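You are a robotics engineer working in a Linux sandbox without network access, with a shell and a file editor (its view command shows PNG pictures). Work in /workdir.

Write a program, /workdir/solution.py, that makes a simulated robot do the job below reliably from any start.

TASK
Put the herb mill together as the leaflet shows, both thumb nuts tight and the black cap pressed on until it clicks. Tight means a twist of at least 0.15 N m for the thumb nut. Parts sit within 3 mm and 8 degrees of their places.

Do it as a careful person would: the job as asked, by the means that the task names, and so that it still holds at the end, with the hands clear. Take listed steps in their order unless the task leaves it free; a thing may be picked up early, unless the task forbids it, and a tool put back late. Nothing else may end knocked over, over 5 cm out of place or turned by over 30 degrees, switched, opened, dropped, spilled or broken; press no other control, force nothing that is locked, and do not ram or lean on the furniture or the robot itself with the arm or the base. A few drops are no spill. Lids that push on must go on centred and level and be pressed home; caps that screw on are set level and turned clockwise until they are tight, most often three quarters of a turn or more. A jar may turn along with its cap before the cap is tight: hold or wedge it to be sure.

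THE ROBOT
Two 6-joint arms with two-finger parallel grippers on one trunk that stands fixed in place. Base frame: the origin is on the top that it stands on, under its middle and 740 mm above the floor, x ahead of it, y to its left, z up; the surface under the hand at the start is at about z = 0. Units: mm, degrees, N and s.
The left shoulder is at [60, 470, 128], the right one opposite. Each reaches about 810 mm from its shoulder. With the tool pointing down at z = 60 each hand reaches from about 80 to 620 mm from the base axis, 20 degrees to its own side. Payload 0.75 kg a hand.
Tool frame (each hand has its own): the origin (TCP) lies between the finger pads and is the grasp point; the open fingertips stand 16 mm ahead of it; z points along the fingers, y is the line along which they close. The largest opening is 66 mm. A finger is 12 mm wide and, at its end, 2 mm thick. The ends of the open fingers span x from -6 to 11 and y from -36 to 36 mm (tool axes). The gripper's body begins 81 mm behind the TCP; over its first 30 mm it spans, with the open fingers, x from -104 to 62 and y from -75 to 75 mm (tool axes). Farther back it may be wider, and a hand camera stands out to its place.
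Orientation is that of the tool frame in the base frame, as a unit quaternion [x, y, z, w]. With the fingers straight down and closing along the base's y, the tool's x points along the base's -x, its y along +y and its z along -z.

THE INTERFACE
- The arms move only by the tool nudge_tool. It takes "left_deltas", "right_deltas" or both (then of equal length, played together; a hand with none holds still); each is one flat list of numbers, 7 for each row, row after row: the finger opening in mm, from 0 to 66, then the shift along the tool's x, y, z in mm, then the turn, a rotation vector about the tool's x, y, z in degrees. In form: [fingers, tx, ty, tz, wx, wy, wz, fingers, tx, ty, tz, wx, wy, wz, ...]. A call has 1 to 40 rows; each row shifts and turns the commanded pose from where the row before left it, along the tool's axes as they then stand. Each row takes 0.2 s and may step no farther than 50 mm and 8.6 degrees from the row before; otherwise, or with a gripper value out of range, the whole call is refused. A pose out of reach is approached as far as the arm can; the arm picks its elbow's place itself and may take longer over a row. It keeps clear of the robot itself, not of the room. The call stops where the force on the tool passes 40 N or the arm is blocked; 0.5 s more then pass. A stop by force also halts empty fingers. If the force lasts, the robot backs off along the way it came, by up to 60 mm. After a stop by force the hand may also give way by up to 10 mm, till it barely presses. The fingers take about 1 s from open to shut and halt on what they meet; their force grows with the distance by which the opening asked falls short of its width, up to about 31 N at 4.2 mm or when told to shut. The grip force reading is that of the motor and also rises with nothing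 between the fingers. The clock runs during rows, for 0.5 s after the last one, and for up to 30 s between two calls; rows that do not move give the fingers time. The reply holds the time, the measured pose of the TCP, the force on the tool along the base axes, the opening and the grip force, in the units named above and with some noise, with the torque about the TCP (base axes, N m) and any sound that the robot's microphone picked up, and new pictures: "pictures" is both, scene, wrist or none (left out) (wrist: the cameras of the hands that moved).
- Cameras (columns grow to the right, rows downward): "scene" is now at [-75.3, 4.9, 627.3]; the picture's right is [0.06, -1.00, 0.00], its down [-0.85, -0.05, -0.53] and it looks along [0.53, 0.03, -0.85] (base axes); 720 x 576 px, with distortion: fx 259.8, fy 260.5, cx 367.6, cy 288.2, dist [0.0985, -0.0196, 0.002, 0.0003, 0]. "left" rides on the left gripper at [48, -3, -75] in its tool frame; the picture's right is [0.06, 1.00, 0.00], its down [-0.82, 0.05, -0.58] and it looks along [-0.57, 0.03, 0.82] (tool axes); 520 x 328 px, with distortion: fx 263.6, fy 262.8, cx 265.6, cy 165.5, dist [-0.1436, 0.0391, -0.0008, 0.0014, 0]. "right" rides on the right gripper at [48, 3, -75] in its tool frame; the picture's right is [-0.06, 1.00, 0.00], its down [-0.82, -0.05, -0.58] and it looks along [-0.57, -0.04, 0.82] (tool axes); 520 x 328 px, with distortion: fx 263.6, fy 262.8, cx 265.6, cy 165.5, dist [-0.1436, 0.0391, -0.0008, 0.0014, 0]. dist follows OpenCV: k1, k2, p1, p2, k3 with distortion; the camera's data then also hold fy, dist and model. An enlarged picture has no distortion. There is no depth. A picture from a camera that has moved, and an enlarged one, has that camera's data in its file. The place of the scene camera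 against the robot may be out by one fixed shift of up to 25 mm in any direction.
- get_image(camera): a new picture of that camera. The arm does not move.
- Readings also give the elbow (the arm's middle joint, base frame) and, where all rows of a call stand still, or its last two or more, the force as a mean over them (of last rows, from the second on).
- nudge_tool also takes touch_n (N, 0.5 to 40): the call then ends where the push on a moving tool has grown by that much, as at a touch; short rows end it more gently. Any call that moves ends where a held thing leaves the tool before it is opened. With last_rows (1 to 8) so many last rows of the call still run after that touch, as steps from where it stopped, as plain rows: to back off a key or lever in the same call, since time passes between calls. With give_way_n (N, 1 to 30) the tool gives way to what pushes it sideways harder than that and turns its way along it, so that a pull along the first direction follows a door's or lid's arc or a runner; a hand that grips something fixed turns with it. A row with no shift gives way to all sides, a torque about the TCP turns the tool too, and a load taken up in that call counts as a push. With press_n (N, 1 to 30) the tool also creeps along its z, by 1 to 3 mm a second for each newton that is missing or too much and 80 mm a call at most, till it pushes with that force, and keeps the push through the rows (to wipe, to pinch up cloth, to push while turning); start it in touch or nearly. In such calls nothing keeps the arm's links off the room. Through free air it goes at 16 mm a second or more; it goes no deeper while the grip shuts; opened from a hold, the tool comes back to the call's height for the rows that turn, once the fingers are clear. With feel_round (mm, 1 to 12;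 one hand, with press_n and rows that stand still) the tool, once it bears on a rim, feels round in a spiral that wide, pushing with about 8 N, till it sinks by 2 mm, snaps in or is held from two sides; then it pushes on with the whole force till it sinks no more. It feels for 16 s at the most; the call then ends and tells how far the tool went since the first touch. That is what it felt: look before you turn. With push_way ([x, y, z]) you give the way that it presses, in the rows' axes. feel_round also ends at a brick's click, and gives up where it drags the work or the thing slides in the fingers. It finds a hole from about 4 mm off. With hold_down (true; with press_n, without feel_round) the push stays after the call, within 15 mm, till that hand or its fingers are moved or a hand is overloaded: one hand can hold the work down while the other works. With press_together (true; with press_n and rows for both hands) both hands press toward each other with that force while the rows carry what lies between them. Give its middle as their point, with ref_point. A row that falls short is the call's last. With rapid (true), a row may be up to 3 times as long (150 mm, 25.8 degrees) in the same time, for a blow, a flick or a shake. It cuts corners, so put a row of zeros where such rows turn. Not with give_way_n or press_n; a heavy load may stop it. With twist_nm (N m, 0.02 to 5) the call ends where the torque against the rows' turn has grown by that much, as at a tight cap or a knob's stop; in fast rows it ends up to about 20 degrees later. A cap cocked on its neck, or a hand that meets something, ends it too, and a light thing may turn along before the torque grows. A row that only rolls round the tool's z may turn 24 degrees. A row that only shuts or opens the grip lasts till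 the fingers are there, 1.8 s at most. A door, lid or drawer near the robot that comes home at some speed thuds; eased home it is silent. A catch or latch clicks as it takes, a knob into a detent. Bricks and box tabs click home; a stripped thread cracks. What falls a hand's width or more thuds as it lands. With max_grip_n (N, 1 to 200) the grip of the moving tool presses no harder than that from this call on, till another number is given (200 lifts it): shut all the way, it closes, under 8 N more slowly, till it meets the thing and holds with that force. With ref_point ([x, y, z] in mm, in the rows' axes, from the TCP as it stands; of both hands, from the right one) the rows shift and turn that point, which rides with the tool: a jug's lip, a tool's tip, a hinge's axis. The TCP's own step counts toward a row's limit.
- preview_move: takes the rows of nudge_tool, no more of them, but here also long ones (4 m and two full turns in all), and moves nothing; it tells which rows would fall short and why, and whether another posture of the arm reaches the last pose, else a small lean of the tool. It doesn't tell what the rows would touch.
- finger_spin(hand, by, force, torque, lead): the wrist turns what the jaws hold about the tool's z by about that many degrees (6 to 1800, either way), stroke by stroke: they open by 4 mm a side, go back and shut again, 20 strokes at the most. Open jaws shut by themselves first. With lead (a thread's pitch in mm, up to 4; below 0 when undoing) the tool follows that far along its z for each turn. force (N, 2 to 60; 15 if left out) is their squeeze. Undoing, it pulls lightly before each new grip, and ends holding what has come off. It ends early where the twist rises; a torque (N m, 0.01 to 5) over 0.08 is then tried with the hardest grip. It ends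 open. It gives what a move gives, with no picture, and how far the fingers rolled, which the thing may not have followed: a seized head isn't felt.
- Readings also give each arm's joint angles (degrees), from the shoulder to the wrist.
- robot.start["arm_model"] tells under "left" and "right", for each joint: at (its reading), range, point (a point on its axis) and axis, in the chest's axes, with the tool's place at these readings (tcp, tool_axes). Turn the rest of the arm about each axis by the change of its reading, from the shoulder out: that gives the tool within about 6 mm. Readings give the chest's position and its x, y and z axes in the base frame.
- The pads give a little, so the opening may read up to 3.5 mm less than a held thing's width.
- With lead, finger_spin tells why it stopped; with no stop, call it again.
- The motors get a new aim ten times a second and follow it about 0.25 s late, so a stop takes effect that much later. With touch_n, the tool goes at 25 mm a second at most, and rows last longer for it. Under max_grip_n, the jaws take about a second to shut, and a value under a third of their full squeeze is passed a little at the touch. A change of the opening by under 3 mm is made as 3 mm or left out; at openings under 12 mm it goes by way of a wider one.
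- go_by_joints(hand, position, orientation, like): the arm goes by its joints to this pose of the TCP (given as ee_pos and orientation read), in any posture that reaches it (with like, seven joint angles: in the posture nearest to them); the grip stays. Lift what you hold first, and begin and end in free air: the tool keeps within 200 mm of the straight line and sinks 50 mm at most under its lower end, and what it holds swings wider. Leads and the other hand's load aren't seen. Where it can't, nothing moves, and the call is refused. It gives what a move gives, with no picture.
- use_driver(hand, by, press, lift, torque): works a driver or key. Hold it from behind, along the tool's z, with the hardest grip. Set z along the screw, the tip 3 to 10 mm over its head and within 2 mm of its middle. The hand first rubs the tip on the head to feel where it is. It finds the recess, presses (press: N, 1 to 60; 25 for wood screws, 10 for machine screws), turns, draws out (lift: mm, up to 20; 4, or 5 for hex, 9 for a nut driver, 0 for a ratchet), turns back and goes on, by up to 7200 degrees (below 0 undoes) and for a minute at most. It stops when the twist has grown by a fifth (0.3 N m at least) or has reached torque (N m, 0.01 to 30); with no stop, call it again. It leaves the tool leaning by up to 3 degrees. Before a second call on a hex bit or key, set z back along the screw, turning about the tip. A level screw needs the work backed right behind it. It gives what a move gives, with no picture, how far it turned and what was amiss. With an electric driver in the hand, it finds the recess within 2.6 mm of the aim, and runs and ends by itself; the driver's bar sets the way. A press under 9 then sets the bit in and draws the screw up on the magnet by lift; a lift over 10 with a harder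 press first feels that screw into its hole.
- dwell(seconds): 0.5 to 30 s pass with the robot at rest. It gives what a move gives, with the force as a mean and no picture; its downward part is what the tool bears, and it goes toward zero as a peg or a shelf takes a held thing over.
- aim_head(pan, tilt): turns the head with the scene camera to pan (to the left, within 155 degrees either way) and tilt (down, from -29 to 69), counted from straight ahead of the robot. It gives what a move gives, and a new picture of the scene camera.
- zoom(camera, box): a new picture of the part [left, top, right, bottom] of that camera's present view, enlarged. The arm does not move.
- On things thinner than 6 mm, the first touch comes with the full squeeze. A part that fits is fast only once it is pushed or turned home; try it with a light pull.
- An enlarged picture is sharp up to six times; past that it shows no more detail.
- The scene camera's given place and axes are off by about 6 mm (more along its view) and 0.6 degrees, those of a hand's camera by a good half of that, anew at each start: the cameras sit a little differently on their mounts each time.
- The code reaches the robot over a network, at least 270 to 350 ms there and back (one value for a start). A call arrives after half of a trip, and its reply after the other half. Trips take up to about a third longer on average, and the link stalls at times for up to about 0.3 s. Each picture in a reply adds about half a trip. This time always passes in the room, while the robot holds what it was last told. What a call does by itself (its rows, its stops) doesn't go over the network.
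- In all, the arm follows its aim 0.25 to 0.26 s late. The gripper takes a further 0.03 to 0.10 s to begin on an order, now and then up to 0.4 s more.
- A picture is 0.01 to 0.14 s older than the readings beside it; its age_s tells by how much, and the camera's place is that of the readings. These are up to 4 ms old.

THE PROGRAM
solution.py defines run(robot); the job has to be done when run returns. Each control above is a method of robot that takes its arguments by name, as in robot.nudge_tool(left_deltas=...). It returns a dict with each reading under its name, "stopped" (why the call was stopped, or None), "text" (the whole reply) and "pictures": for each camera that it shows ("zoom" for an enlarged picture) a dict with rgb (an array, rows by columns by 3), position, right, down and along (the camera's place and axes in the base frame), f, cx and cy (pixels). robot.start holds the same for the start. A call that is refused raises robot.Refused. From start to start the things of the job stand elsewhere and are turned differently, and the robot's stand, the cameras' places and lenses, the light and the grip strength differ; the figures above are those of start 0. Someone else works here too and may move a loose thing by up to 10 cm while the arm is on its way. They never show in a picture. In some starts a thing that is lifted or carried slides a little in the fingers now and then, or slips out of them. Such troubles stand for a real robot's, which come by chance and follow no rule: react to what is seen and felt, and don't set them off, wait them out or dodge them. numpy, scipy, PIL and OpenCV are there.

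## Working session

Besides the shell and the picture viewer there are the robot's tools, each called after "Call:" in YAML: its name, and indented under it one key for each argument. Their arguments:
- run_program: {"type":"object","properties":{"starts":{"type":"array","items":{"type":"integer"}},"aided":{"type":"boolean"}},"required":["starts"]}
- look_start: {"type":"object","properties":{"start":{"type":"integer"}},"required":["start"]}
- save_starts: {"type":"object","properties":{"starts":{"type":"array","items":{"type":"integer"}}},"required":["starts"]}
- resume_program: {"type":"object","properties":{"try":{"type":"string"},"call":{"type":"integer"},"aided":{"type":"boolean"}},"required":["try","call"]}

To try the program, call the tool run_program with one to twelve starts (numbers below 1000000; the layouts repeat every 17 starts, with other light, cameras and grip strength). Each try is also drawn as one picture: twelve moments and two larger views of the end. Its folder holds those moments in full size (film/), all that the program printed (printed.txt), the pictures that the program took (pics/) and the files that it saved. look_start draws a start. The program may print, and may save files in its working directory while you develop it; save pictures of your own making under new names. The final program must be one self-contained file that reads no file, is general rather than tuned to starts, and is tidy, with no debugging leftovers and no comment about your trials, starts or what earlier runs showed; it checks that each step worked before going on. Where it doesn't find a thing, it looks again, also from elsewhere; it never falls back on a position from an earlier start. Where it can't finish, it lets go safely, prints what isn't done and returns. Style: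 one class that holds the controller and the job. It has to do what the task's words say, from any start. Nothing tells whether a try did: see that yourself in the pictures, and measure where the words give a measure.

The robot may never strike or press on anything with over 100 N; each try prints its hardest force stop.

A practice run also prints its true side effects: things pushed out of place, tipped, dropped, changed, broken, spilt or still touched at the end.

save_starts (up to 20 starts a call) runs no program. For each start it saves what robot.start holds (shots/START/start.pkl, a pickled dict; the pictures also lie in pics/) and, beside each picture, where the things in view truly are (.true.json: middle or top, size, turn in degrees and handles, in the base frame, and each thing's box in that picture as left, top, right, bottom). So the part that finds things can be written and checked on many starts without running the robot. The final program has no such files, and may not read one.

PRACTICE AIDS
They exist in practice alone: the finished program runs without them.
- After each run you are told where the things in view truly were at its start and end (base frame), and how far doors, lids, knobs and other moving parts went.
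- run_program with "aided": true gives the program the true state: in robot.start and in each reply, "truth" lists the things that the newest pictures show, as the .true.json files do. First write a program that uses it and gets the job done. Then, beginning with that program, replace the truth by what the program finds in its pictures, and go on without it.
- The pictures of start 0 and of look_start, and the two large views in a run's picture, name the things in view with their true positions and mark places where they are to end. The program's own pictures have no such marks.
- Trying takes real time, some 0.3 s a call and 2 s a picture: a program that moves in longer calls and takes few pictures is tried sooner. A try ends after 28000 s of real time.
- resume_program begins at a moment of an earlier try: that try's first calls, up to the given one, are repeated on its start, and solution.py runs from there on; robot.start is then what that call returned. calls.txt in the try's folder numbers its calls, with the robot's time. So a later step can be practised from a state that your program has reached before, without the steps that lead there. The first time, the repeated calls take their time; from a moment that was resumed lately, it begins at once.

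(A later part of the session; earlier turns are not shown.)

```bash
cd /workdir/dev; cat src/70_handling.py
```

```text
    # ----------------------------------------------------------- planning

    def awkwardness(self, arm, tools, opening, room, limit=np.inf):
        """How strained and cramped the arm is at the tool's poses and on its way back from the first of them.

        It is infinite where the arm cannot be there, or is strained beyond the limit.
        """
        postures = []
        for pose in tools + [tools[0] @ frame(UP * -back) for back in (20, 45)]:
            postures.append(self.joints(arm, pose))
            q = postures[-1]
            if not within_limits(q) or np.abs(q - postures[0]).max() > 100 or strain(q) > limit:
                return np.inf
        if any(self.clearance(arm, q, room, opening) < 0.5 for q in postures):
            return np.inf
        hull = hand_hull(round(opening + 2))
        gap = min(hull_gap(hull, raised(self.tool(arm, q), 7), room.cloud) for q in postures)
        return max(map(strain, postures)) + 0.3 * max(0, 8 - gap)

    def holds(self, name, seats, choices):
        """The hands and grasps that can have a part at one of the seats, each with its best seat; the best first.

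        A seat has the part's pose there, the poses that it passes on its way in, and a cost.
        """
        room, known, found = self.surroundings([name]), {}, []
        for arm, grasp in product(self.arms, choices):
            costs = []
            for seat in seats:
                key = (arm.side, grasp.opening, (np.round(seat.pose @ grasp.pose, 2) + 0.0).tobytes())
                if key not in known:
                    tools = [pose @ grasp.pose for pose in (seat.pose, *seat.passes)]
                    known[key] = self.awkwardness(arm, tools, grasp.opening, room)
                costs.append(2 * known[key] + seat.cost + grasp.cost)
            if min(costs) < np.inf:
                found.append(Record(arm=arm, grasp=grasp, seat=seats[np.argmin(costs)], cost=min(costs)))
        return sorted(found, key=lambda hold: hold.cost)

    def best_hold(self, holds, pose, room, limit=np.inf):
        """The best of the holds that also suits the part in this pose, or None."""
        best = None
        for hold in holds:
            if hold.cost < limit:
                cost = hold.cost + self.awkwardness(hold.arm, [pose @ hold.grasp.pose], hold.grasp.opening, room,
                                                    limit - hold.cost)
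                if cost < limit:
                    best, limit = Record(arm=hold.arm, grasp=hold.grasp, seat=hold.seat, cost=cost), cost
        return best

    def seats(self, name):
        """The poses that a part may have in its place, each with those that it passes on the way."""
        kind = KIND[name]
        height, gates = SEATS[kind]
        taken = [self.things[other].pose[1, 3] for other in self.fitted if KIND[other] == "nut"]
        places = [y for y in (STUD_Y, -STUD_Y) if y not in taken] if kind == "nut" else [0]
        swing = {"nut": STROKE / 2, "crank": 33}.get(kind, 0)
        yaws = {"hopper": (90, -90), "crank": (-90,)}.get(kind, range(0, 360, 15))
        return [seat_at(upright([0, y, height], yaw), upright([0, y, self.over(name)], yaw),
                        *[upright([0, y, height], yaw + way * swing) for way in (1, -1) if swing])
                for y, yaw in product(places, yaws)]

    @staticmethod
    def over(name):
        """The height at which a part is brought over its place."""
        height, gates = SEATS[KIND[name]]
        return max(height + gates[0], SPINDLE_TOP * (name == "hopper")) + 14

    def free_spots(self, name):
        """Places on the table with room for a part, the handiest for both arms first."""
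        room, radius = self.surroundings([name]), norm(CLOUDS[KIND[name]][:, :2]).max()
        low = cKDTree(room.cloud[room.cloud[:, 2] < 130, :2])
        spots = carry(self.base, [(x, y, 0) for x in range(140, 501, 30) for y in range(-300, 301, 30)])
        gaps = low.query(spots[:, :2])[0] - radius
        reach = np.max([norm(spots - carry(self.base, SHOULDER * [1, sign, 0])) for sign in (1, -1)], 0)
        return [spots[k] for k in np.argsort(reach - 2 * np.minimum(gaps, 45)) if gaps[k] > 18]

    def plan_relay(self, name, endings):
        """The best way to put a part down anew: so that one of the endings can follow, or else more upright."""
        kind, start, room = KIND[name], self.things[name].pose, self.surroundings([name])
        openings = self.holds(name, [seat_at(start)], grasps(kind, slant(start) > 20))
        for stance in stances(kind):
            if slant(stance) > 20 and slant(stance) > slant(start) - 40:
                continue
            best, count = Record(cost=np.inf), 0
            for spot in self.free_spots(name)[:40]:
                stops = [upright(spot, yaw) @ stance for yaw in range(0, 360, 30)]
                alike = not period(kind, stance)
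                for group in [stops] if alike else [[stop] for stop in stops]:
                    onward = Record(cost=0) if slant(stance) > 20 else self.best_hold(endings, group[0], room, best.cost)
                    for stop in group if onward else ():
                        hold = self.best_hold(openings, stop, room, best.cost - onward.cost)
                        if hold:
                            best = Record(arm=hold.arm, grasp=hold.grasp, seat=seat_at(stop), cost=hold.cost + onward.cost)
                count += best.cost < np.inf
                if count > 5:
                    break
            if count:
                return best
        raise Trouble(f"no hand can bring the {name} to its place")

    # ---------------------------------------------------- taking and putting

    def inspect(self, arm, name, reach):
        """Measure the pose of a part that stands before the hand."""
        thing = self.things[name]
        view = self.look(arm, carry(thing.pose, CLOUDS[thing.kind]), reach + 5)
        others = self.in_the_way(view, thing.pose[:3, 3], [name])
        found = refine(view, thing.kind, polish(view, thing.kind, thing.pose, reach, reach, others).pose, others,
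                       (3, 3, 2, 0.6, 0.6, 3), (9, 7, 5, 4, 3, 2, 1.5))
        if found.quality < LIKENESS[thing.kind] - 0.2:
            del self.things[name]
            raise Trouble(f"the {name} is not where it was")
        thing.pose = found.pose

    def grasp(self, name, plan):
        """Close the fingers on a part with the planned hand and grasp."""
        arm, grasp, thing = plan.arm, plan.grasp, self.things[name]
        self.park(self.other(arm))
        self.set_fingers(arm, grasp.opening)
        self.travel(arm, thing.pose @ grasp.pose @ frame(UP * -45))
        self.inspect(arm, name, 14)
        self.slide(arm, thing.pose @ grasp.pose @ frame(UP * -18))
        self.inspect(arm, name, 4)
        self.slide(arm, thing.pose @ grasp.pose, 4)
        self.settle(arm, thing.pose @ grasp.pose, UP * 12, 1.0, 1.0)
        self.set_fingers(arm, 0)
        if not -4.5 < self.width(arm) - grasp.width < 2:
            self.let_go(arm, grasp.opening)
            raise Trouble(f"the fingers missed the {name}")
        in_hand = inverse(self.tool(arm)) @ thing.pose
        in_hand[1, 3] -= carry(in_hand @ grasp.pose, UP * 12)[1]
        arm.held = Record(name=name, kind=thing.kind, pose=in_hand, grasp=grasp)
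        del self.things[name]

    def lift(self, arm):
        self.slide(arm, raised(self.tool(arm), 25), 4, free=False)
        self.regard(arm)

    def load(self, arm):
        """The pose of the part in the hand."""
        return self.tool(arm) @ arm.held.pose

    def regard(self, arm):
        """Measure how the part lies in the fingers."""
        held, tool, pose = arm.held, self.tool(arm), self.load(arm)
        view = self.look(arm, carry(pose, CLOUDS[held.kind]), 7)
        grip = tool @ frame(UP * 12, turn([90, 0, 0]))
        others = view.screens + ([(self.assembly(), HOME)] if norm(pose[:2, 3]) < 110 else [])
        found = refine(view, held.kind, pose, others, (1.5, 1.5, 0.5, 0.5, 0.5, 1), (14, 9, 7, 5, 3, 2, 1.5), grip)
        moved = refine(view, held.kind, polish(view, held.kind, pose, 5, 14, others, grip).pose, others,
                       (2, 2, 0.5, 1, 1, 4), (9, 7, 5, 3, 2, 1.5), grip)
        if moved.quality > found.quality + 0.04:
            found = moved
        if found.quality < LIKENESS[held.kind] - 0.25:
            raise Trouble(f"the {held.name} does not show in the fingers")
        held.pose = inverse(tool) @ found.pose

    def bring(self, arm, pose, step=4.0, **options):
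        self.slide(arm, pose @ inverse(arm.held.pose), step, **options)

    def let_go(self, arm, opening):
        """Open the fingers and draw the hand back; what it held stays where it is."""
        if arm.held:
            self.things[arm.held.name] = Record(kind=arm.held.kind, pose=self.load(arm))
        arm.held = None
        self.set_fingers(arm, opening)
        self.slide(arm, self.tool(arm) @ frame(UP * -45), 5, free=False)

    def put_down(self, arm, pose):
        """Set the held part down on the table."""
        name = arm.held.name
        self.travel(arm, raised(pose, 25) @ inverse(arm.held.pose), 12)
        self.regard(arm)
        self.bring(arm, raised(pose, -3), 3, free=False)
        self.let_go(arm, arm.held.grasp.opening)
        self.things[name].pose = frame((self.things[name].pose - pose)[:3, 3] * [1, 1, 0]) @ pose
        self.inspect(arm, name, 6)

    def fetch(self, name, seats, choices):
        """Take hold of a part so that it can go to one of the seats, passing it on by the table if need be."""
        endings = self.holds(name, seats, choices)
        for _ in range(4 if endings else 0):
            plan = self.best_hold(endings, self.things[name].pose, self.surroundings([name]))
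            if plan:
                self.grasp(name, plan)
                return plan
            plan = self.plan_relay(name, endings)
            self.grasp(name, plan)
            self.lift(plan.arm)
            self.put_down(plan.arm, plan.seat.pose)
        raise Trouble(f"no hand can bring the {name} to its place")

    # ------------------------------------------------------- at the mill

    def assembly(self):
        return merged([(SHAPES[self.things[name].kind], self.things[name].pose) for name in ["mill", *self.fitted]])

    def orient(self, arm, *points):
        """Correct the arm's idea of its place from a picture of the mill and of the points."""
        points = [block(-54, 54, -76, 76, 67, 67).reshape(-1, 3), UP[None] * 175, *points]
        solids = [(SHAPES[self.things[name].kind], self.things[name].pose) for name in self.loose()
                  if norm(self.things[name].pose[:2, 3]) < 110]
        if arm.held:
            points.append(carry(self.load(arm), CLOUDS[arm.held.kind]))
            solids.append((SHAPES[arm.held.kind], self.load(arm)))
        view = self.look(arm, np.concatenate(points), 4)
        found = resect(view, view.pose, self.assembly(), 4, view.screens + solids, (2, 0.5))
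        if found.quality > 0.5:
            arm.local = found.pose @ inverse(view.pose) @ arm.local
            view.pose, view.screens = found.pose, [(view.screens[0][0], self.tool(arm))]
        return view

    def height(self, arm, seat):
        """How far the held part is above the seat."""
        return self.load(arm)[2, 3] - seat[2, 3]

    def bear(self, arm, force, path=(), **options):
        """Have the robot press straight down with the force, while the arm follows the path."""
        aims = [q + joints_for(arm.side, arm.aim) - arm.q for q in path]
        self.play(arm, aims, 4, press_n=force, push_way=(-arm.aim[2, :3]).tolist(), **options)
        self.take_up_aim(arm)

    def wiggle(self, arm, seat, angle):
        """Turn the held part to and fro about its axis while it bears down, and end at the seat's heading."""
        level = raised(seat, self.height(arm, seat))
        poses = [self.tool(arm)] + [level @ upright([0, 0, 0], way * angle) @ inverse(arm.held.pose)
                                    for way in (0, 1, 0, -1, 0)]
        self.bear(arm, 3, [q for a, b in zip(poses, poses[1:]) for q in self.line(arm, a, b, 1.5)])

    def sinking(self, arm):
        """How the held part moves for a degree of the shoulder."""
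        return self.base[:3, :3] @ jacobian(arm.side, arm.q + arm.errors[3:9], arm.held.pose[:3, 3])[:3, 1]

    def line_up(self, arm, pose):
        """Hold the part just clear of the pose, where the shoulder alone can lower it there."""
        way = self.sinking(arm)
        over = frame(4 * way / way[2]) @ pose
        self.bring(arm, over, free=False)
        self.orient(arm)
        self.regard(arm)
        self.settle(arm, over @ inverse(arm.held.pose), arm.held.pose[:3, 3], 0.5, 1.5)

    def descend(self, arm, height, force):
        """Lower the held part with the shoulder alone, so that the other joints stay put, and press on."""
        shoulder, aim = np.eye(6)[1], joints_for(arm.side, arm.aim)
        end = arm.q + shoulder * (height - self.load(arm)[2, 3]) / self.sinking(arm)[2]
        step = shoulder * (end + self.lag(arm, end, shoulder) - aim)
        aims = [aim + step * k / 6 for k in range(1, 7)]
        if self.play(arm, aims + [aims[-1], aims[-1] + self.give(arm, UP * -force)]):
            self.take_up_aim(arm)

    def enter(self, arm, seat, gate, tactics):
        """Lower the held part past the height above its seat at which it has to find a hole or a pin.

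        Where it stays on the rim, the tactics are tried in turn: to feel round, or to wiggle by an angle.
        """
        for _ in range(4):
            self.line_up(arm, raised(seat, gate))
            self.descend(arm, seat[2, 3] + gate - 2.5, 3)
            for tactic in tactics:
                if self.height(arm, seat) < gate - 2.5:
                    return
                if tactic == "feel":
                    self.bear(arm, 4, feel_round=3)
                else:
                    self.wiggle(arm, seat, tactic)
            if self.height(arm, seat) < gate - 2.5:
                return
        raise Trouble(f"the {arm.held.name} does not find its way onto the mill")

    def confirm(self, arm, name, seat):
        """Look at a part that was let go of, and count it as fitted if it sits in its place."""
        view, thing = self.orient(arm, carry(seat, CLOUDS[KIND[name]])), self.things[name]
        others = view.screens + [(self.assembly(), HOME)]
        sags = (0, 4, 8) if name == "crank" else (0,)      # the crank hangs in its play until the cap is on
        found = max((refine(view, thing.kind, seat @ frame(axes=turn([0, sag, 0])), others, (0.6, 0.6, 3, 3, 3, 3),
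                            (12, 9, 7, 5, 4, 3, 2, 1.5)) for sag in sags), key=lambda trial: trial.quality)
        thing.pose = found.pose
        miss = difference(found.pose, seat)
        if found.quality < 0.5 or norm(miss[:3]) > 2.5 or norm(miss[3:]) > 5 + max(sags):
            raise Trouble(f"the {name} does not sit in its place")
        thing.pose = found.pose if name == "crank" else seat
        self.fitted.append(name)

    def carry_over(self, name, choices):
        """Take a part and hold it over its place."""
        plan = self.fetch(name, self.seats(name), choices)
        arm, seat = plan.arm, plan.seat.pose
        self.lift(arm)
        self.travel(arm, raised(seat, self.over(name) - seat[2, 3]) @ inverse(arm.held.pose), 12)
        self.orient(arm)
        return arm, seat

    def set_on(self, name):
        """Bring a part over the mill and lower it onto its seat."""
        arm, seat = self.carry_over(name, grasps(KIND[name]))
        gates = SEATS[KIND[name]][1]
        for gate in gates:
            last = {"hopper": ("feel", 2.5), "crank": (15, 33)}.get(name) if gate == gates[-1] else None
            self.enter(arm, seat, gate, last or ("feel",))
        self.bring(arm, raised(seat, -1), 3, push=4)
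        self.follow(arm, [arm.q], free=False)
        self.let_go(arm, arm.held.grasp.opening)
        self.confirm(arm, name, seat)
```

```bash
cd /workdir/dev; cat src/80_job.py src/85_rest.py; cat debug.py x7.py x6.py build.py mm.py
```

```text
    # ------------------------------------------------------ the thumb nuts

    def roll(self, arm, rows, **options):
        """Play rows of finger opening, shift along the fingers and roll about them. Returns why it stopped."""
        for opening, shift, angle in rows:
            arm.opening, arm.aim = opening, arm.aim @ upright(UP * shift, angle)
        return self.nudge(arm, np.ravel([(opening, 0, 0, shift, 0, 0, angle) for opening, shift, angle in rows]),
                          **options)

    def start_thread(self, arm, seat):
        """Set the held nut on the middle of its stud and give it a first turn."""
        top = raised(seat, SEATS["nut"][1][0]) @ upright([0, 0, 0], STROKE / 2)
        for _ in range(4):
            self.line_up(arm, raised(top, 2))
            self.descend(arm, top[2, 3] - 0.5, 3)
            if norm((self.load(arm) - top)[:2, 3]) < 2:
                self.roll(arm, [(0, 0, STROKE / 4)] * 4)
                self.things[arm.held.name], arm.held = Record(kind="nut", pose=top), None
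                return
        raise Trouble(f"the {arm.held.name} could not be set on its stud")

    def straddle(self, arm, name, seat, grasp, stroke=STROKE):
        """Hold the open fingers round the nut, ready for a stroke. Returns its height above the seat."""
        self.set_fingers(arm, grasp.width + 6)
        view, thing = self.orient(arm), self.things[name]
        start = raised(seat, thing.pose[2, 3] - seat[2, 3])
        found = refine(view, "nut", start, view.screens + [(self.assembly(), HOME)], (1, 1, 1.5, 2, 2, 0))
        thing.pose = found.pose
        if found.quality < 0.55 or slant(found.pose) > 6 or norm((found.pose - seat)[:2, 3]) > 1.3:
            raise Trouble(f"the {name} does not sit level on its stud")
        height = found.pose[2, 3] - seat[2, 3]
        self.settle(arm, raised(seat, height + 0.5) @ upright([0, 0, 0], stroke / 2) @ grasp.pose, UP * 12, 1.5, 1.2)
        self.follow(arm, [arm.q], free=False)
        return height

    def run_down(self, arm, name, seat, grasp):
        """Turn the nut down in short strokes, with a light grip that slips once it is seated."""
        back, forth = ([(opening, 0, 0)] + [(opening, 0, way * STROKE / 2)] * 2 + [(opening, 0, 0)]
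                       for opening, way in ((grasp.width + 6, -1), (grasp.width - 2.4, 1)))
        pressing = [(0, 0, 0), (0, 4, 0), (0, 0, STROKE / 2), (0, 0, STROKE / 2), (0, -4, 0)]
        heights = []
        while len(heights) < 4 or heights[-4] - heights[-1] > 0.5:
            heights.append(self.straddle(arm, name, seat, grasp))
            if heights[-1] < 0.5:
                return
            stroke = pressing if heights[-1] > 5.6 else forth
            self.roll(arm, stroke + (back + stroke) * 3)
            if 1.3 < heights[-1] <= 5.6:
                self.roll(arm, (back + stroke) * 5)
        if heights[-1] > 1.5:
            raise Trouble(f"the {name} does not run down its stud")

    def tighten(self, arm, name, seat, grasp):
        """Turn the nut slowly with the full grip until it has twice withstood the twist."""
        withstood = 0
        for _ in range(18):
            self.straddle(arm, name, seat, grasp, 24)
            stopped = self.roll(arm, [(0, 0, 0)] * 2 + [(0, 0, 3)] * 8, twist_nm=TWIST)
            withstood = withstood + 1 if "torque" in (stopped or "") else 0
            if stopped:
                self.set_fingers(arm, grasp.width + 6)
                self.take_up_aim(arm)
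            if withstood == 2:
                return
        raise Trouble(f"the {name} does not get tight")

    def screw_on(self, name):
        arm, seat = self.carry_over(name, [grasp for grasp in grasps("nut") if slant(grasp.pose) > 179])
        grasp = arm.held.grasp
        self.start_thread(arm, seat)
        self.run_down(arm, name, seat, grasp)
        self.tighten(arm, name, seat, grasp)
        self.let_go(arm, grasp.width + 6)
        self.confirm(arm, name, seat)

    # ------------------------------------------------- the cap and the box

    def press_on(self, name):
        """Set the cap on the spindle and press harder and harder until it clicks."""
        arm, seat = self.carry_over(name, grasps("cap"))
        self.snapped = False
        self.enter(arm, seat, SEATS["cap"][1][0], ("feel",))
        for force in (8, 13, 18, 23, 28, 33):
            if not self.snapped:
                self.follow(arm, [arm.q], push=force, still=3)
        self.follow(arm, [arm.q], free=False)
        self.let_go(arm, arm.held.grasp.opening)
        if not self.snapped:
            raise Trouble("the cap did not click")
        self.confirm(arm, name, seat)

    def feed(self, arm, pose):
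        """Rest the rear end of the held box on the mill's foot, and slide it into the slot up to the pose."""
        rear, nosed = np.array([52.5, 0, 0]), slot(-6) @ frame(axes=turn([0, 1, 0]))
        for _ in range(4):
            self.bring(arm, raised(nosed, 5), free=False)
            self.orient(arm)
            self.regard(arm)
            self.settle(arm, raised(nosed, 4) @ inverse(arm.held.pose), carry(arm.held.pose, rear), 1.0)
            self.descend(arm, FLOOR - 1, 1)
            self.bring(arm, raised(slot(10), -0.5), 2, free=False)
            if self.load(arm)[0, 3] > slot(3)[0, 3]:
                self.bring(arm, pose, 3, free=False)
                return
            self.bring(arm, nosed, free=False)
        raise Trouble("the box does not go into its slot")

    def plan_push(self, depth):
        """The best hand for pushing the box home from this depth, and the tool's poses on the way."""
        room, best = self.surroundings(["box"]), Record(cost=np.inf)
        turns = [pointing(yaw, lean) @ turn(UP * roll) for yaw, lean, roll in
                 product(range(-105, 106, 15), range(20, 71, 10), range(0, 360, 90))]
        tools = [touching_knob(axes) for axes in turns]
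        for arm in self.arms:
            first, last = (sorted([(self.awkwardness(arm, [slot(at) @ tool], 0, room) - 2 * tool[0, 2], k)
                                   for k, tool in enumerate(tools)])[:25] for at in (depth - 6, BOX_DEPTH + 2))
            for (near, a), (far, b) in product(first, last):
                swing = difference(tools[b], tools[a])[3:]
                if near + far + norm(swing) / 15 < best.cost:
                    way = [slot(depth + (BOX_DEPTH - depth) * share) @ touching_knob(turn(swing * share) @ turns[a])
                           for share in np.linspace(0, 1, 9)]
                    if self.awkwardness(arm, way, 0, room) < np.inf:
                        best = Record(arm=arm, way=way, cost=near + far + norm(swing) / 15)
        if best.cost == np.inf:
            raise Trouble("no hand can push the box home")
        return best.arm, best.way

    def push_home(self, name):
        """Push the box in by its knob with the shut fingers."""
        start = self.things[name].pose
        arm, way = self.plan_push(start[0, 3] - slot(0)[0, 3])
        way = [frame([-6, start[1, 3], 0]) @ way[0], *way[1:], frame([5, 0, 0]) @ way[-1]]
        self.park(self.other(arm))
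        self.set_fingers(arm, 0)
        self.travel(arm, way[0] @ frame(UP * -45), 10)
        self.orient(arm, carry(start, CLOUDS["box"]))
        self.slide(arm, way[0], 4)
        self.settle(arm, way[0], UP * 16, 1.5)
        self.follow(arm, [q for a, b in zip(way, way[1:]) for q in self.line(arm, a, b, 3)], free=False, still=3)
        self.things[name].pose = slot(BOX_DEPTH)
        self.slide(arm, frame([-12, 0, 0]) @ way[-1] @ frame(UP * -45), 5, free=False)
        self.set_fingers(arm, 66)
        self.confirm(arm, name, slot(BOX_DEPTH))

    def slide_in(self, name):
        """Feed the box into its slot as far as the hand has room, and push it home."""
        seats = [seat_at(slot(depth), slot(-12), raised(slot(-12), 70), cost=150 / depth) for depth in (16, 24, 36, 48)]
        plan = self.fetch(name, seats, grasps("box"))
        arm = plan.arm
        self.lift(arm)
        self.travel(arm, plan.seat.passes[1] @ inverse(arm.held.pose), 8)
        self.orient(arm)
        self.bring(arm, raised(slot(-12), 8), free=False)
        self.feed(arm, plan.seat.pose)
        self.let_go(arm, plan.grasp.opening)
        self.push_home(name)
# ---- development only
import pickle, time, traceback, json, os
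from PIL import Image
np.set_printoptions(precision=2, suppress=True, linewidth=200)
LOG = None
def log(*a):
    global LOG
    if LOG is None: LOG = open('log.txt', 'a')
    print(*a, file=LOG, flush=True)
def draw(view, items, scale=1):
    im = cv2.resize(view.rgb, None, fx=scale, fy=scale, interpolation=cv2.INTER_CUBIC)
    for k, (cam, s, T, others) in enumerate(items):
        i = outline(view, cam, s, T, others)
        for u, v in (project(view, carry(inverse(cam) @ T, s.points[i])) + .5) * scale - .5:
            im[int(round(v)), int(round(u))] = [(255, 0, 255), (0, 255, 255), (255, 255, 0)][k % 3]
    return im
class Debug(MillAssembler):
    n = 0; lastview = None; snapped = False
    def call(self, control, **k):
        r = super().call(control, **k); self.n += 1
        if 'truth' in r: self.state['truth'] = r['truth']
        odd = [l for l in r['text'].split('\n') if not l.startswith(('clock', 'left_', 'right_', 'chest', 'head pan', 'left joints', 'right joints'))]
        if control not in ('zoom', 'get_image', 'aim_head') and odd: log('  #%d' % self.n, control, ' | '.join(odd)[:400])
        return r
    def look(self, *a, **k):
        v = super().look(*a, **k); v.n = self.n; return v
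    def show(self, tag, view, items):
        Image.fromarray(draw(view, items)).save(f'o{view.n:04d}_{tag}.jpg', quality=88)
    def keep(self, name, **k):
        pickle.dump(k, open(name + '.pkl', 'wb'))
def slim(v):
    return {k: x for k, x in vars(v).items() if k not in ('tone', 'maps', 'screens', 'depth')}
def fat(d):
    v = Record(**d); v.tone = np.log(cv2.GaussianBlur(v.rgb.astype(np.float32), (0, 0), 0.9) + 25); v.maps = {}; v.screens = []; v.depth = None; return v
KINDS = {'mill box': 'box', 'burr spindle': 'spindle', 'burr ring': 'ring', 'mill hopper': 'hopper', 'hopper lid': 'lid', 'setting collar': 'collar',
         'crank handle': 'crank', 'thumb nut': 'nut', 'spindle cap': 'cap', 'spindle rest': 'rest', 'leaflet': 'leaflet'}
def mill_xy(base):
    p = inverse(base)[:2, 3]
    return np.array(min([(350, 30), (350, 80), (300, 30), (300, 80), (200, 80), (200, 30), (250, 30), (250, 80)], key=lambda c: norm(p - c)), float)
def true_things(truth, base):
    out = {}; c = mill_xy(base)
    for t in (truth['things'] if isinstance(truth, dict) else truth):
        kind = KINDS.get(t['name'])
        if not kind: continue
        yaw = t['yaw'] + {'box': 90, 'leaflet': 90}.get(kind, 0)
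        pose = upright([t['centre'][0] - c[0], t['centre'][1] - c[1], t['foot_top_z'][0]], yaw)
        if kind == 'crank': pose = pose @ frame([-29.5, 0, 0])
        name = {'nut': 'first nut', 'rest': 'spindle rest'}.get(kind, kind); name = name if name not in out else {'nut': 'second nut'}.get(kind, kind + '2')
        out[name] = Record(kind=kind, pose=pose, tilt=t.get('tilt'))
    return out
def brief(T): return '%s t%.1f y%.1f' % (np.array2string(T[:3, 3], precision=1), slant(T), heading(T[:3, 0]))
import sys
_refine, _resect, M = refine, resect, [None]
def _tag():
    f = sys._getframe(2)
    return (f.f_back if f.f_code.co_name[0] == '<' else f).f_code.co_name
def refine(view, kind, pose, others, *a, **k):
    f = _refine(view, kind, pose, others, *a, **k); tag = _tag(); m = M[0]
    if m and hasattr(view, 'n') and tag not in ('search', 'recognise', 'find_leaflet') and tag[0] != '<':
        m.show(tag, view, [(view.pose, SHAPES[kind], f.pose, others)])
        T = true_things(m.state.get('truth') or [], m.base); T = [t for t in T.values() if t.kind == kind]
        t = min(T, key=lambda t: norm(t.pose[:3, 3] - f.pose[:3, 3])) if T else None
        log(' #%d' % m.n, tag, kind, 'q %.2f/%.2f' % (f.quality, f.share), brief(f.pose), '| true %s t%s y%.0f' % (t.pose[:3, 3].round(), t.tilt, heading(t.pose[:3, 0])) if t else '')
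    return f
def resect(view, camera, shape, reach, others=(), *a, **k):
    f = _resect(view, camera, shape, reach, others, *a, **k); tag = _tag(); m = M[0]
    if m and tag == 'orient':
        m.show(tag, view, [(f.pose, shape, HOME, others)]); log(' #%d' % m.n, tag, 'q %.2f' % f.quality, difference(f.pose, view.pose))
    return f
def _truth(self, *names):
    T = true_things(self.state.get('truth') or [], self.base)
    log('   truth', {k: '%s yaw %.0f tilt %s' % (t.pose[:3, 3], heading(t.pose[:3, 0]), t.tilt) for k, t in T.items() if k in names})
def _state(self, arm, tag=''):
    s = self.state; p = arm.side + '_'; f = lambda a: np.array2string(np.asarray(a, float), precision=1)
    log(' #%d' % self.n, tag, 't%.0f' % s['clock'], brief(self.load(arm)) if arm.held else 'tool ' + f(self.tool(arm)[:3, 3]), 'F', f(s[p + 'contact_force']), 'Mz %.2f' % s[p + 'ft_torque'][2], 'w', self.width(arm), 'lag', f(joints_for(arm.side, arm.aim) - arm.q))
    self.save(str(self.n), True)
def _save(self, tag, quiet=False):
    d = {k: v for k, v in vars(self).items() if k not in ('robot', 'state', 'lenses', 'nudge')}; d['lenses'] = {k: Record(f=v.f, c=v.c, size=v.size, dist=v.dist, pose=v.pose) for k, v in self.lenses.items()}
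    os.makedirs('st', exist_ok=True); pickle.dump(d, open('st/%s.pkl' % tag, 'wb'))
    if not quiet: log('=== checkpoint', tag, 'call', self.n, 'clock', self.state['clock'], 'cpu %.0f' % time.process_time())
def restore(cls, robot, *paths):
    import glob
    def far(p):
        d = pickle.load(open(p, 'rb'))
        return sum(norm(chain(a.side, a.q).pose[:3, 3] - robot.start[a.side + '_ee_pos']) for a in d['arms'])
    path = min((f for p in paths for f in glob.glob('/workdir/runs/' + p + '.pkl')), key=far)[14:-4]; log('restored', path)
    m = cls.__new__(cls); vars(m).update(pickle.load(open('/workdir/runs/' + path + '.pkl', 'rb'))); m.robot = robot; m.state = robot.start; M[0] = m; return m
Debug.truth, Debug.tell, Debug.save = _truth, _state, _save
def _traced(name):
    def f(self, arm, *a, **k):
        r = getattr(MillAssembler, name)(self, arm, *a, **k)
        if hasattr(self, 'lenses'): self.tell(arm, name)
        return r
    setattr(Debug, name, f)
for _n in ('bring', 'settle', 'bear', 'let_go', 'descend'): _traced(_n)
def _grasp(self, name, plan):
    log('PLAN', name, plan.arm.side, 'cost %.1f' % plan.cost, 'lean %.0f' % (180 - slant(plan.grasp.pose)), 'to', plan.seat.pose[:3, 3].round(), 'w', plan.grasp.width, [self.joints(plan.arm, T @ plan.grasp.pose).round() for T in (self.things[name].pose, plan.seat.pose)])
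    MillAssembler.grasp(self, name, plan)
Debug.grasp = _grasp
def _init(self, robot): MillAssembler.__init__(self, robot); M[0] = self
Debug.__init__ = _init
def prepare(robot):
    m = Debug(robot); m.find_mill(); m.survey(); log('missing', m.missing(), {k: round(float(t.quality), 2) for k, t in m.things.items() if k != 'mill'})
    for arm in m.arms: m.calibrate(arm); log(arm.side, arm.errors); m.park(arm)
    m.find_all(); log('missing', m.missing()); m.save('ready'); return m
def run(robot):
    m=restore(Debug,robot,'036_start3/st/cap')
    try:
        m.slide_in('box'); m.truth('box'); m.save('box')
    except Exception: log(traceback.format_exc()); print('EXC')
def run(robot):
    try:
        m=prepare(robot)
        for name in ('spindle','ring','hopper'):
            m.set_on(name); m.save(name)
    except Exception: log(traceback.format_exc()); print('EXC')
import glob,sys
src=''.join(open(f).read() for f in sorted(glob.glob('/workdir/dev/src/*.py')))
open('/workdir/dev/mill.py','w').write(src)
if len(sys.argv)>1 and sys.argv[1]=='final': open('/workdir/solution.py','w').write(src)
elif len(sys.argv)>1: open('/workdir/solution.py','w').write(src+'\n'+open('/workdir/dev/debug.py').read()+'\n'+open(f'/workdir/dev/{sys.argv[1]}.py').read())
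import sys,glob,numpy as np
from PIL import Image
from mont import mont
F=[]
for a in sys.argv[3:]:
    run,pat=a.split(':')
    for n in pat.split(','): F+=sorted(glob.glob('/workdir/runs/%s/o%04d_*.jpg'%(run,int(n))))[-1:] if n.isdigit() else sorted(glob.glob('/workdir/runs/%s/%s'%(run,n)))
mont([np.array(Image.open(f).convert('RGB')) for f in F],'/workdir/m.png',int(sys.argv[1]),int(sys.argv[2]),[f.split('/')[-1] for f in F])
```

```bash
cd /workdir/runs; ls; ls 038_start3 038_start3/pics | head -80; cat 038_start3/log.txt | cut -c1-260
```

```text
001_start0
003_start0
004_start0
004_start2
005_start0
006_start0
007_start0
008_start0
008_start1
008_start3
009_start0
010_start0
010_start13
010_start8
011_start0
011_start8
012_start0
013_start0
014_start0
015_start0
016_start0
017_start8
018_start0
018_start1
018_start2
018_start3
018_start4
018_start5
018_start6
018_start7
018_start8
019_start10
019_start11
019_start12
019_start13
019_start14
019_start15
019_start16
019_start9
020_start0
020_start12
021_start0
021_start3
022_start0
022_start3
023_start3
024_start12
024_start2
024_start3
024_start6
025_start3
026_start3
027_start3
028_start3
029_start3
030_start3
031_start3
032_start3
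033_start3
034_start3
035_start3
036_start3
037_start3
038_start3
038_start3:
calls.txt
film
film.png
log.txt
o0514_inspect.jpg
o0516_inspect.jpg
o0524_regard.jpg
o0526_orient.jpg
o0529_orient.jpg
o0530_regard.jpg
o0538_orient.jpg
o0539_regard.jpg
o0545_orient.jpg
o0546_regard.jpg
o0553_orient.jpg
o0554_regard.jpg
pics
printed.txt
solution.py
st

038_start3/pics:
576_zoom.json
576_zoom.png
578_zoom.json
578_zoom.png
586_zoom.json
586_zoom.png
588_zoom.json
588_zoom.png
591_zoom.json
591_zoom.png
592_zoom.json
592_zoom.png
601_zoom.json
601_zoom.png
602_zoom.json
602_zoom.png
608_zoom.json
608_zoom.png
609_zoom.json
609_zoom.png
616_zoom.json
616_zoom.png
617_zoom.json
617_zoom.png
restored 036_start3/st/cap
PLAN box left cost 14.7 lean 0 to [-84.   0.   8.] w 58 [array([ 65.,  18., 104.,  -3.,  58.,  43.]), array([  69.,   30.,   83.,   -3.,   68., -114.])]
 #514 inspect box q 0.97/0.58 [-140.6   91.4   -1.5] t0.1 y160.7 | true [-142.   91.    0.] t0 y161
 #516 inspect box q 0.93/0.56 [-140.1   91.2   -2.1] t0.3 y160.7 | true [-142.   91.    0.] t0 y161
 #521 settle t1253 tool [-113.6   81.8   31.5] F [ 0.5 -1.  -1.9] Mz -0.02 w 65.6 lag [ 0.1 -1.4 -0.6 -0.1  0.3  0.4]
 #524 regard box q 0.89/0.54 [-139.9   91.7   21.8] t0.2 y160.7 | true [-141.   91.   24.] t0 y161
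 #524 regard box q 0.89/0.54 [-139.9   91.6   21.8] t0.2 y160.7 | true [-141.   91.   24.] t0 y161
 #526 orient q 0.00 [0. 0. 0. 0. 0. 0.]
 #527 bring t1272 [-112.3   -0.7   17. ] t0.3 y-0.3 F [-0.5 -0.5  0.7] Mz 0.02 w 57.2 lag [-0.2 -0.2 -0.4 -0.   0.  -0. ]
 #528 bring t1274 [-106.3   -0.5   13.7] t0.9 y-0.4 F [-1.   5.6 -0.8] Mz 0.03 w 57.2 lag [-0.3 -0.5 -1.   0.3 -0.1 -0.1]
 #529 orient q 0.00 [-1.59 -3.95 -4.69  0.    0.    0.  ]
 #530 regard box q 0.95/0.54 [-106.4   -0.4   13.6] t0.7 y-0.5 | true [-104.   -2.   15.] t1 y0
 #530 regard box q 0.95/0.54 [-106.4   -0.4   13.6] t0.8 y-0.5 | true [-104.   -2.   15.] t1 y0
 #533 settle t1280 [-105.7    0.    10.3] t0.9 y-0.6 F [ 0.1 -2.3 -1.7] Mz -0.01 w 57.2 lag [-0.  -1.8 -0.7  0.2 -0.2 -0.1]
 #534 descend t1282 [-106.3   -0.8    7.6] t1.1 y-0.4 F [-0.2  0.1  0.4] Mz 0.01 w 57.2 lag [-0.  -0.3 -0.6 -0.1  0.  -0.1]
 #535 bring t1285 [-104.4   -4.2    8. ] t0.8 y-1.5 F [-7.9  5.5  0.9] Mz -0.02 w 57.2 lag [-1.6 -0.3 -1.2 -0.8 -0.7  0. ]
 #536 bring t1286 [-105.    -1.7    9.1] t0.8 y-0.3 F [ 2.  -6.2 -1.7] Mz -0.03 w 57.2 lag [-0.2 -1.9  0.1  0.3 -0.3  0.5]
 #537 bring t1288 [-105.1   -0.9   14.6] t0.9 y0.0 F [ 1.4 -2.9 -2.4] Mz -0.09 w 57.2 lag [ 0.  -1.6 -1.1  0.2  0.2  0.2]
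 #538 orient q 0.00 [-1.72 -3.96 -4.78  0.    0.    0.  ]
 #539 regard box q 0.95/0.55 [-105.1   -0.9   14.6] t0.8 y-0.0 | true [-103.   -2.   16.] t1 y0
 #539 regard box q 0.95/0.54 [-105.1   -0.9   14.6] t0.8 y-0.0 | true [-103.   -2.   16.] t1 y0
 #540 settle t1291 [-105.9    0.5   13.5] t1.1 y0.1 F [-0.9  1.6  0.2] Mz -0.01 w 57.2 lag [ 0.1 -0.2 -0.7  0.1 -0.2 -0. ]
 #541 descend t1293 [-106.4    0.6    7.2] t1.2 y-0.1 F [0.  1.5 1.3] Mz -0.02 w 57.2 lag [ 0.  -0.1 -0.9  0.   0.4  0.2]
 #542 bring t1296 [-101.3   -0.3    5.8] t0.9 y-0.6 F [-6.8  8.2  1.6] Mz 0.40 w 57.2 lag [-1.2 -0.3 -1.5 -0.7 -0.8 -0.5]
 #543 bring t1298 [-105.4   -0.2    7.7] t1.0 y-0.2 F [ 2.2 -4.4 -1.4] Mz -0.11 w 57.2 lag [ 0.3 -1.8 -0.3  0.1 -0.2  0.5]
 #544 bring t1299 [-105.2    0.3   13.1] t0.9 y-0.1 F [ 0.2 -0.1 -2.1] Mz -0.03 w 57.2 lag [ 0.2 -1.7 -1.2  0.2 -0.   0.3]
 #545 orient q 0.00 [-1.67 -3.92 -4.83  0.    0.    0.  ]
 #546 regard box q 0.95/0.54 [-104.8    0.4   13.5] t0.0 y-0.1 | true [-103.   -2.   16.] t1 y0
 #546 regard box q 0.95/0.54 [-104.8    0.4   13.5] t0.1 y-0.0 | true [-103.   -2.   16.] t1 y0
 #548 settle t1304 [-105.9   -0.4   11.3] t0.7 y-0.4 F [-0.7 -0.5 -0.3] Mz 0.07 w 57.2 lag [-0.3 -1.  -1.4  0.3  0.5 -0.2]
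 #549 descend t1306 [-105.6    0.1    8.9] t1.1 y-0.5 F [-1.   0.3 -0.1] Mz 0.04 w 57.2 lag [-0.1 -0.2 -1.   0.   0.1  0.3]
 #550 bring t1309 [-98.6   1.1   6.7] t1.2 y-0.6 F [-7.1 10.9  0.6] Mz 0.34 w 57.2 lag [-0.9 -0.4 -1.4 -0.6 -0.9 -0. ]
 #551 bring t1311 [-105.1   -0.3    8. ] t1.0 y-0.3 F [ 1.5 -5.6 -1.8] Mz -0.06 w 57.2 lag [ 0.2 -1.9 -0.1  0.2 -0.2  0.7]
 #552 bring t1312 [-105.2   -0.5   12.7] t1.1 y-0.3 F [ 0.8  0.3 -4.3] Mz -0.06 w 57.2 lag [ 0.2 -2.1 -0.8  0.2 -0.2  0.6]
 #553 orient q 0.00 [-1.51 -3.95 -4.64  0.    0.    0.  ]
 #554 regard box q 0.96/0.54 [-105.    -0.5   13. ] t0.5 y-0.2 | true [-103.   -2.   15.] t1 y0
 #554 regard box q 0.95/0.54 [-105.    -0.5   13. ] t0.4 y-0.2 | true [-103.   -2.   15.] t1 y0
 #556 settle t1316 [-105.7    0.8   11. ] t1.0 y-0.2 F [-0.7  2.7 -2.6] Mz -0.01 w 57.2 lag [-0.1 -1.1 -0.8  0.4 -0.2  0.1]
 #557 descend t1319 [-106.9    0.7    7.3] t1.4 y-0.1 F [-1.7  3.7  0.5] Mz 0.02 w 57.2 lag [-0.  -0.3 -0.6  0.  -0.2  0.1]
 #558 bring t1322 [-104.6   -4.6    8.7] t0.9 y-1.1 F [-7.   6.  -0.1] Mz 0.05 w 57.2 lag [-1.7 -0.3 -1.2 -0.8 -0.8 -0.1]
 #559 bring t1324 [-105.7   -1.8    9.1] t1.1 y-0.2 F [ 2.5 -5.2 -0.7] Mz -0.07 w 57.2 lag [-0.2 -1.8 -0.2  0.1 -0.   0.7]
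Traceback (most recent call last):
  File "solution.py", line 1811, in run
    m.slide_in('box'); m.truth('box'); m.save('box')
    ~~~~~~~~~~^^^^^^^
  File "solution.py", line 1698, in slide_in
    self.feed(arm, plan.seat.pose)
    ~~~~~~~~~^^^^^^^^^^^^^^^^^^^^^
  File "solution.py", line 1650, in feed
    raise Trouble("the box does not go into its slot")
<run_path>.Trouble: the box does not go into its slot
```

```bash
cd /workdir/dev; cat h.py t19.py t21.py mont.py; ls /workdir /workdir/shots
```

```text
# offline helper: from h import *
import sys; sys.path.insert(0,'/workdir/dev')
exec(open('/workdir/dev/mill.py').read()); exec(open('/workdir/dev/debug.py').read())
from mont import mont
def load(p): return pickle.load(open('/workdir/runs/'+p if p.endswith('.pkl') else '/workdir/runs/'+p+'/data.pkl','rb'))
import glob
class Fake:
    Refused=Exception
def offline(layout):
    """a controller with true things, no robot"""
    D=load(glob.glob('/workdir/runs/01[89]_start%d'%layout)[0].split('/')[-1]); r=Fake(); r.start=pickle.load(open('/workdir/shots/%d/start.pkl'%layout,'rb'))
    m=MillAssembler(r); m.base=frame(np.r_[-mill_xy(D['base']),0]); m.things=dict(mill=Record(kind='mill',pose=HOME),**true_things(D['truth0'],D['base']))
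    m.things.setdefault('spindle rest',Record(kind='rest',pose=frame([70,-160,0]))); m.things.setdefault('leaflet',Record(kind='leaflet',pose=frame([287,0,0])))
    for a in m.arms: a.q=PARKED.copy()
    return m
from h import *
import time
for k in set(KIND.values()): print(k,[(round(slant(s)),round(heading(s[2,:3])),round(s[2,3],1)) for s in stances(k)], len(grasps(k)) if k!='rest' else '')
for L in (0,1,3,5,6,8,11,13,14):
  m=offline(L)
  for n in ('spindle','ring','hopper','first nut','second nut','lid','collar','crank','cap'):
    m.things[n].pose=m.seats(n)[0].pose; m.fitted.append(n)
  seats = [seat_at(slot(depth), slot(-6), raised(slot(-9), 22), cost=60 / depth) for depth in (16, 24, 36, 48)]
  t=time.time(); E=m.holds('box',seats,grasps('box')); p=m.best_hold(E,m.things['box'].pose,m.surroundings(['box']))
  s='%d %s %d ends '%(L,-m.base[:2,3],len(E))
  if not p and E:
    try: r=m.plan_relay('box',E); s+='relay %.1f %s '%(r.cost,r.seat.pose[:2,3]); p=m.best_hold(E,r.seat.pose,m.surroundings(['box']))
    except Trouble: s+='NONE'
  if p: s+='%s cost %.1f w %.0f lean %.0f depth %.0f'%(p.arm.side,p.cost,p.grasp.width,180-slant(p.grasp.pose),p.seat.pose[0,3]+99.9)
  s+=' %.1fs'%(time.time()-t); t=time.time()
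  try: a,w=m.plan_push(p.seat.pose[0,3]+99.9 if p else 24); s+=' push %s %s %s'%(a.side,w[0][:3,2],w[-1][:3,2])
  except Trouble: s+=' NOPUSH'
  print(s,'%.1fs'%(time.time()-t),flush=True)
from h import *
class R: start=None
d=load('037_start3/st/519.pkl'); m=MillAssembler.__new__(MillAssembler); vars(m).update(d)
m.state={'left_gripper_width':57.5,'right_gripper_width':66}
arm=m.arms[0]; arm.opening=0; t=m.things.pop('box'); arm.held=Record(name='box',kind='box',pose=inverse(m.tool(arm))@t.pose)
arm.q=m.joints(arm,raised(m.tool(arm),25)); room=m.surroundings()
goal=m.joints(arm,raised(slot(-9),22)@inverse(arm.held.pose)); print(arm.q,goal,m.clearance(arm,arm.q,room),m.clearance(arm,goal,room))
for h in (0,30,60,100,140):
    a,b=[m.joints(arm,raised(m.tool(arm,q),h)) for q in (arm.q,goal)]
    print(h,b,np.array([m.clearance(arm,q,room) for q in m.swing(arm,a,b,25)]).round())
import sys,pickle,numpy as np,cv2
from PIL import Image
def pics(path):
    L=pickle.load(open(path+'/log.pkl','rb'))['log']
    out=[]
    for l in L:
        for k,p in (l['reply'].get('pictures') or {}).items():
            p=dict(p); p['tag']=l.get('tag',''); p['state']=l['state']; p['cam']=l['args'].get('camera',k); out.append(p)
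    return out
def mont(ims,name,cols=3,w=None,labels=None):
    ims=[np.ascontiguousarray(i) for i in ims]
    if w: ims=[cv2.resize(i,(w,int(round(i.shape[0]*w/i.shape[1]))),interpolation=cv2.INTER_AREA if w<i.shape[1] else cv2.INTER_CUBIC) for i in ims]
    H=max(i.shape[0] for i in ims); W=max(i.shape[1] for i in ims)
    rows=-(-len(ims)//cols); o=np.zeros((rows*H,cols*W,3),np.uint8)
    for k,i in enumerate(ims):
        y,x=k//cols*H,k%cols*W; o[y:y+i.shape[0],x:x+i.shape[1]]=i if i.ndim==3 else i[...,None]
        if labels: cv2.putText(o,str(labels[k]),(x+3,y+14),0,0.5,(255,255,0),1)
    Image.fromarray(o).save(name)
if __name__=='__main__':
    P=[p for p in pics(sys.argv[1]) if any(p['tag'].startswith(t) for t in sys.argv[2].split(','))]
    mont([p['rgb'] for p in P],'/workdir/m.png',int(sys.argv[3]) if len(sys.argv)>3 else 3,int(sys.argv[4]) if len(sys.argv)>4 else None,[p['tag'] for p in P])
/workdir:
dev
m.png
pics
runs
sheet.py
sheet0.png
sheet1.png
shots
solution.py
start0

/workdir/shots:
0
1
10
11
12
13
14
15
16
2
3
4
5
6
7
8
9
```

```bash
cd /workdir/dev; python3 mm.py 2 700 038_start3:526,529,530,545
```

```text
(no output)
```

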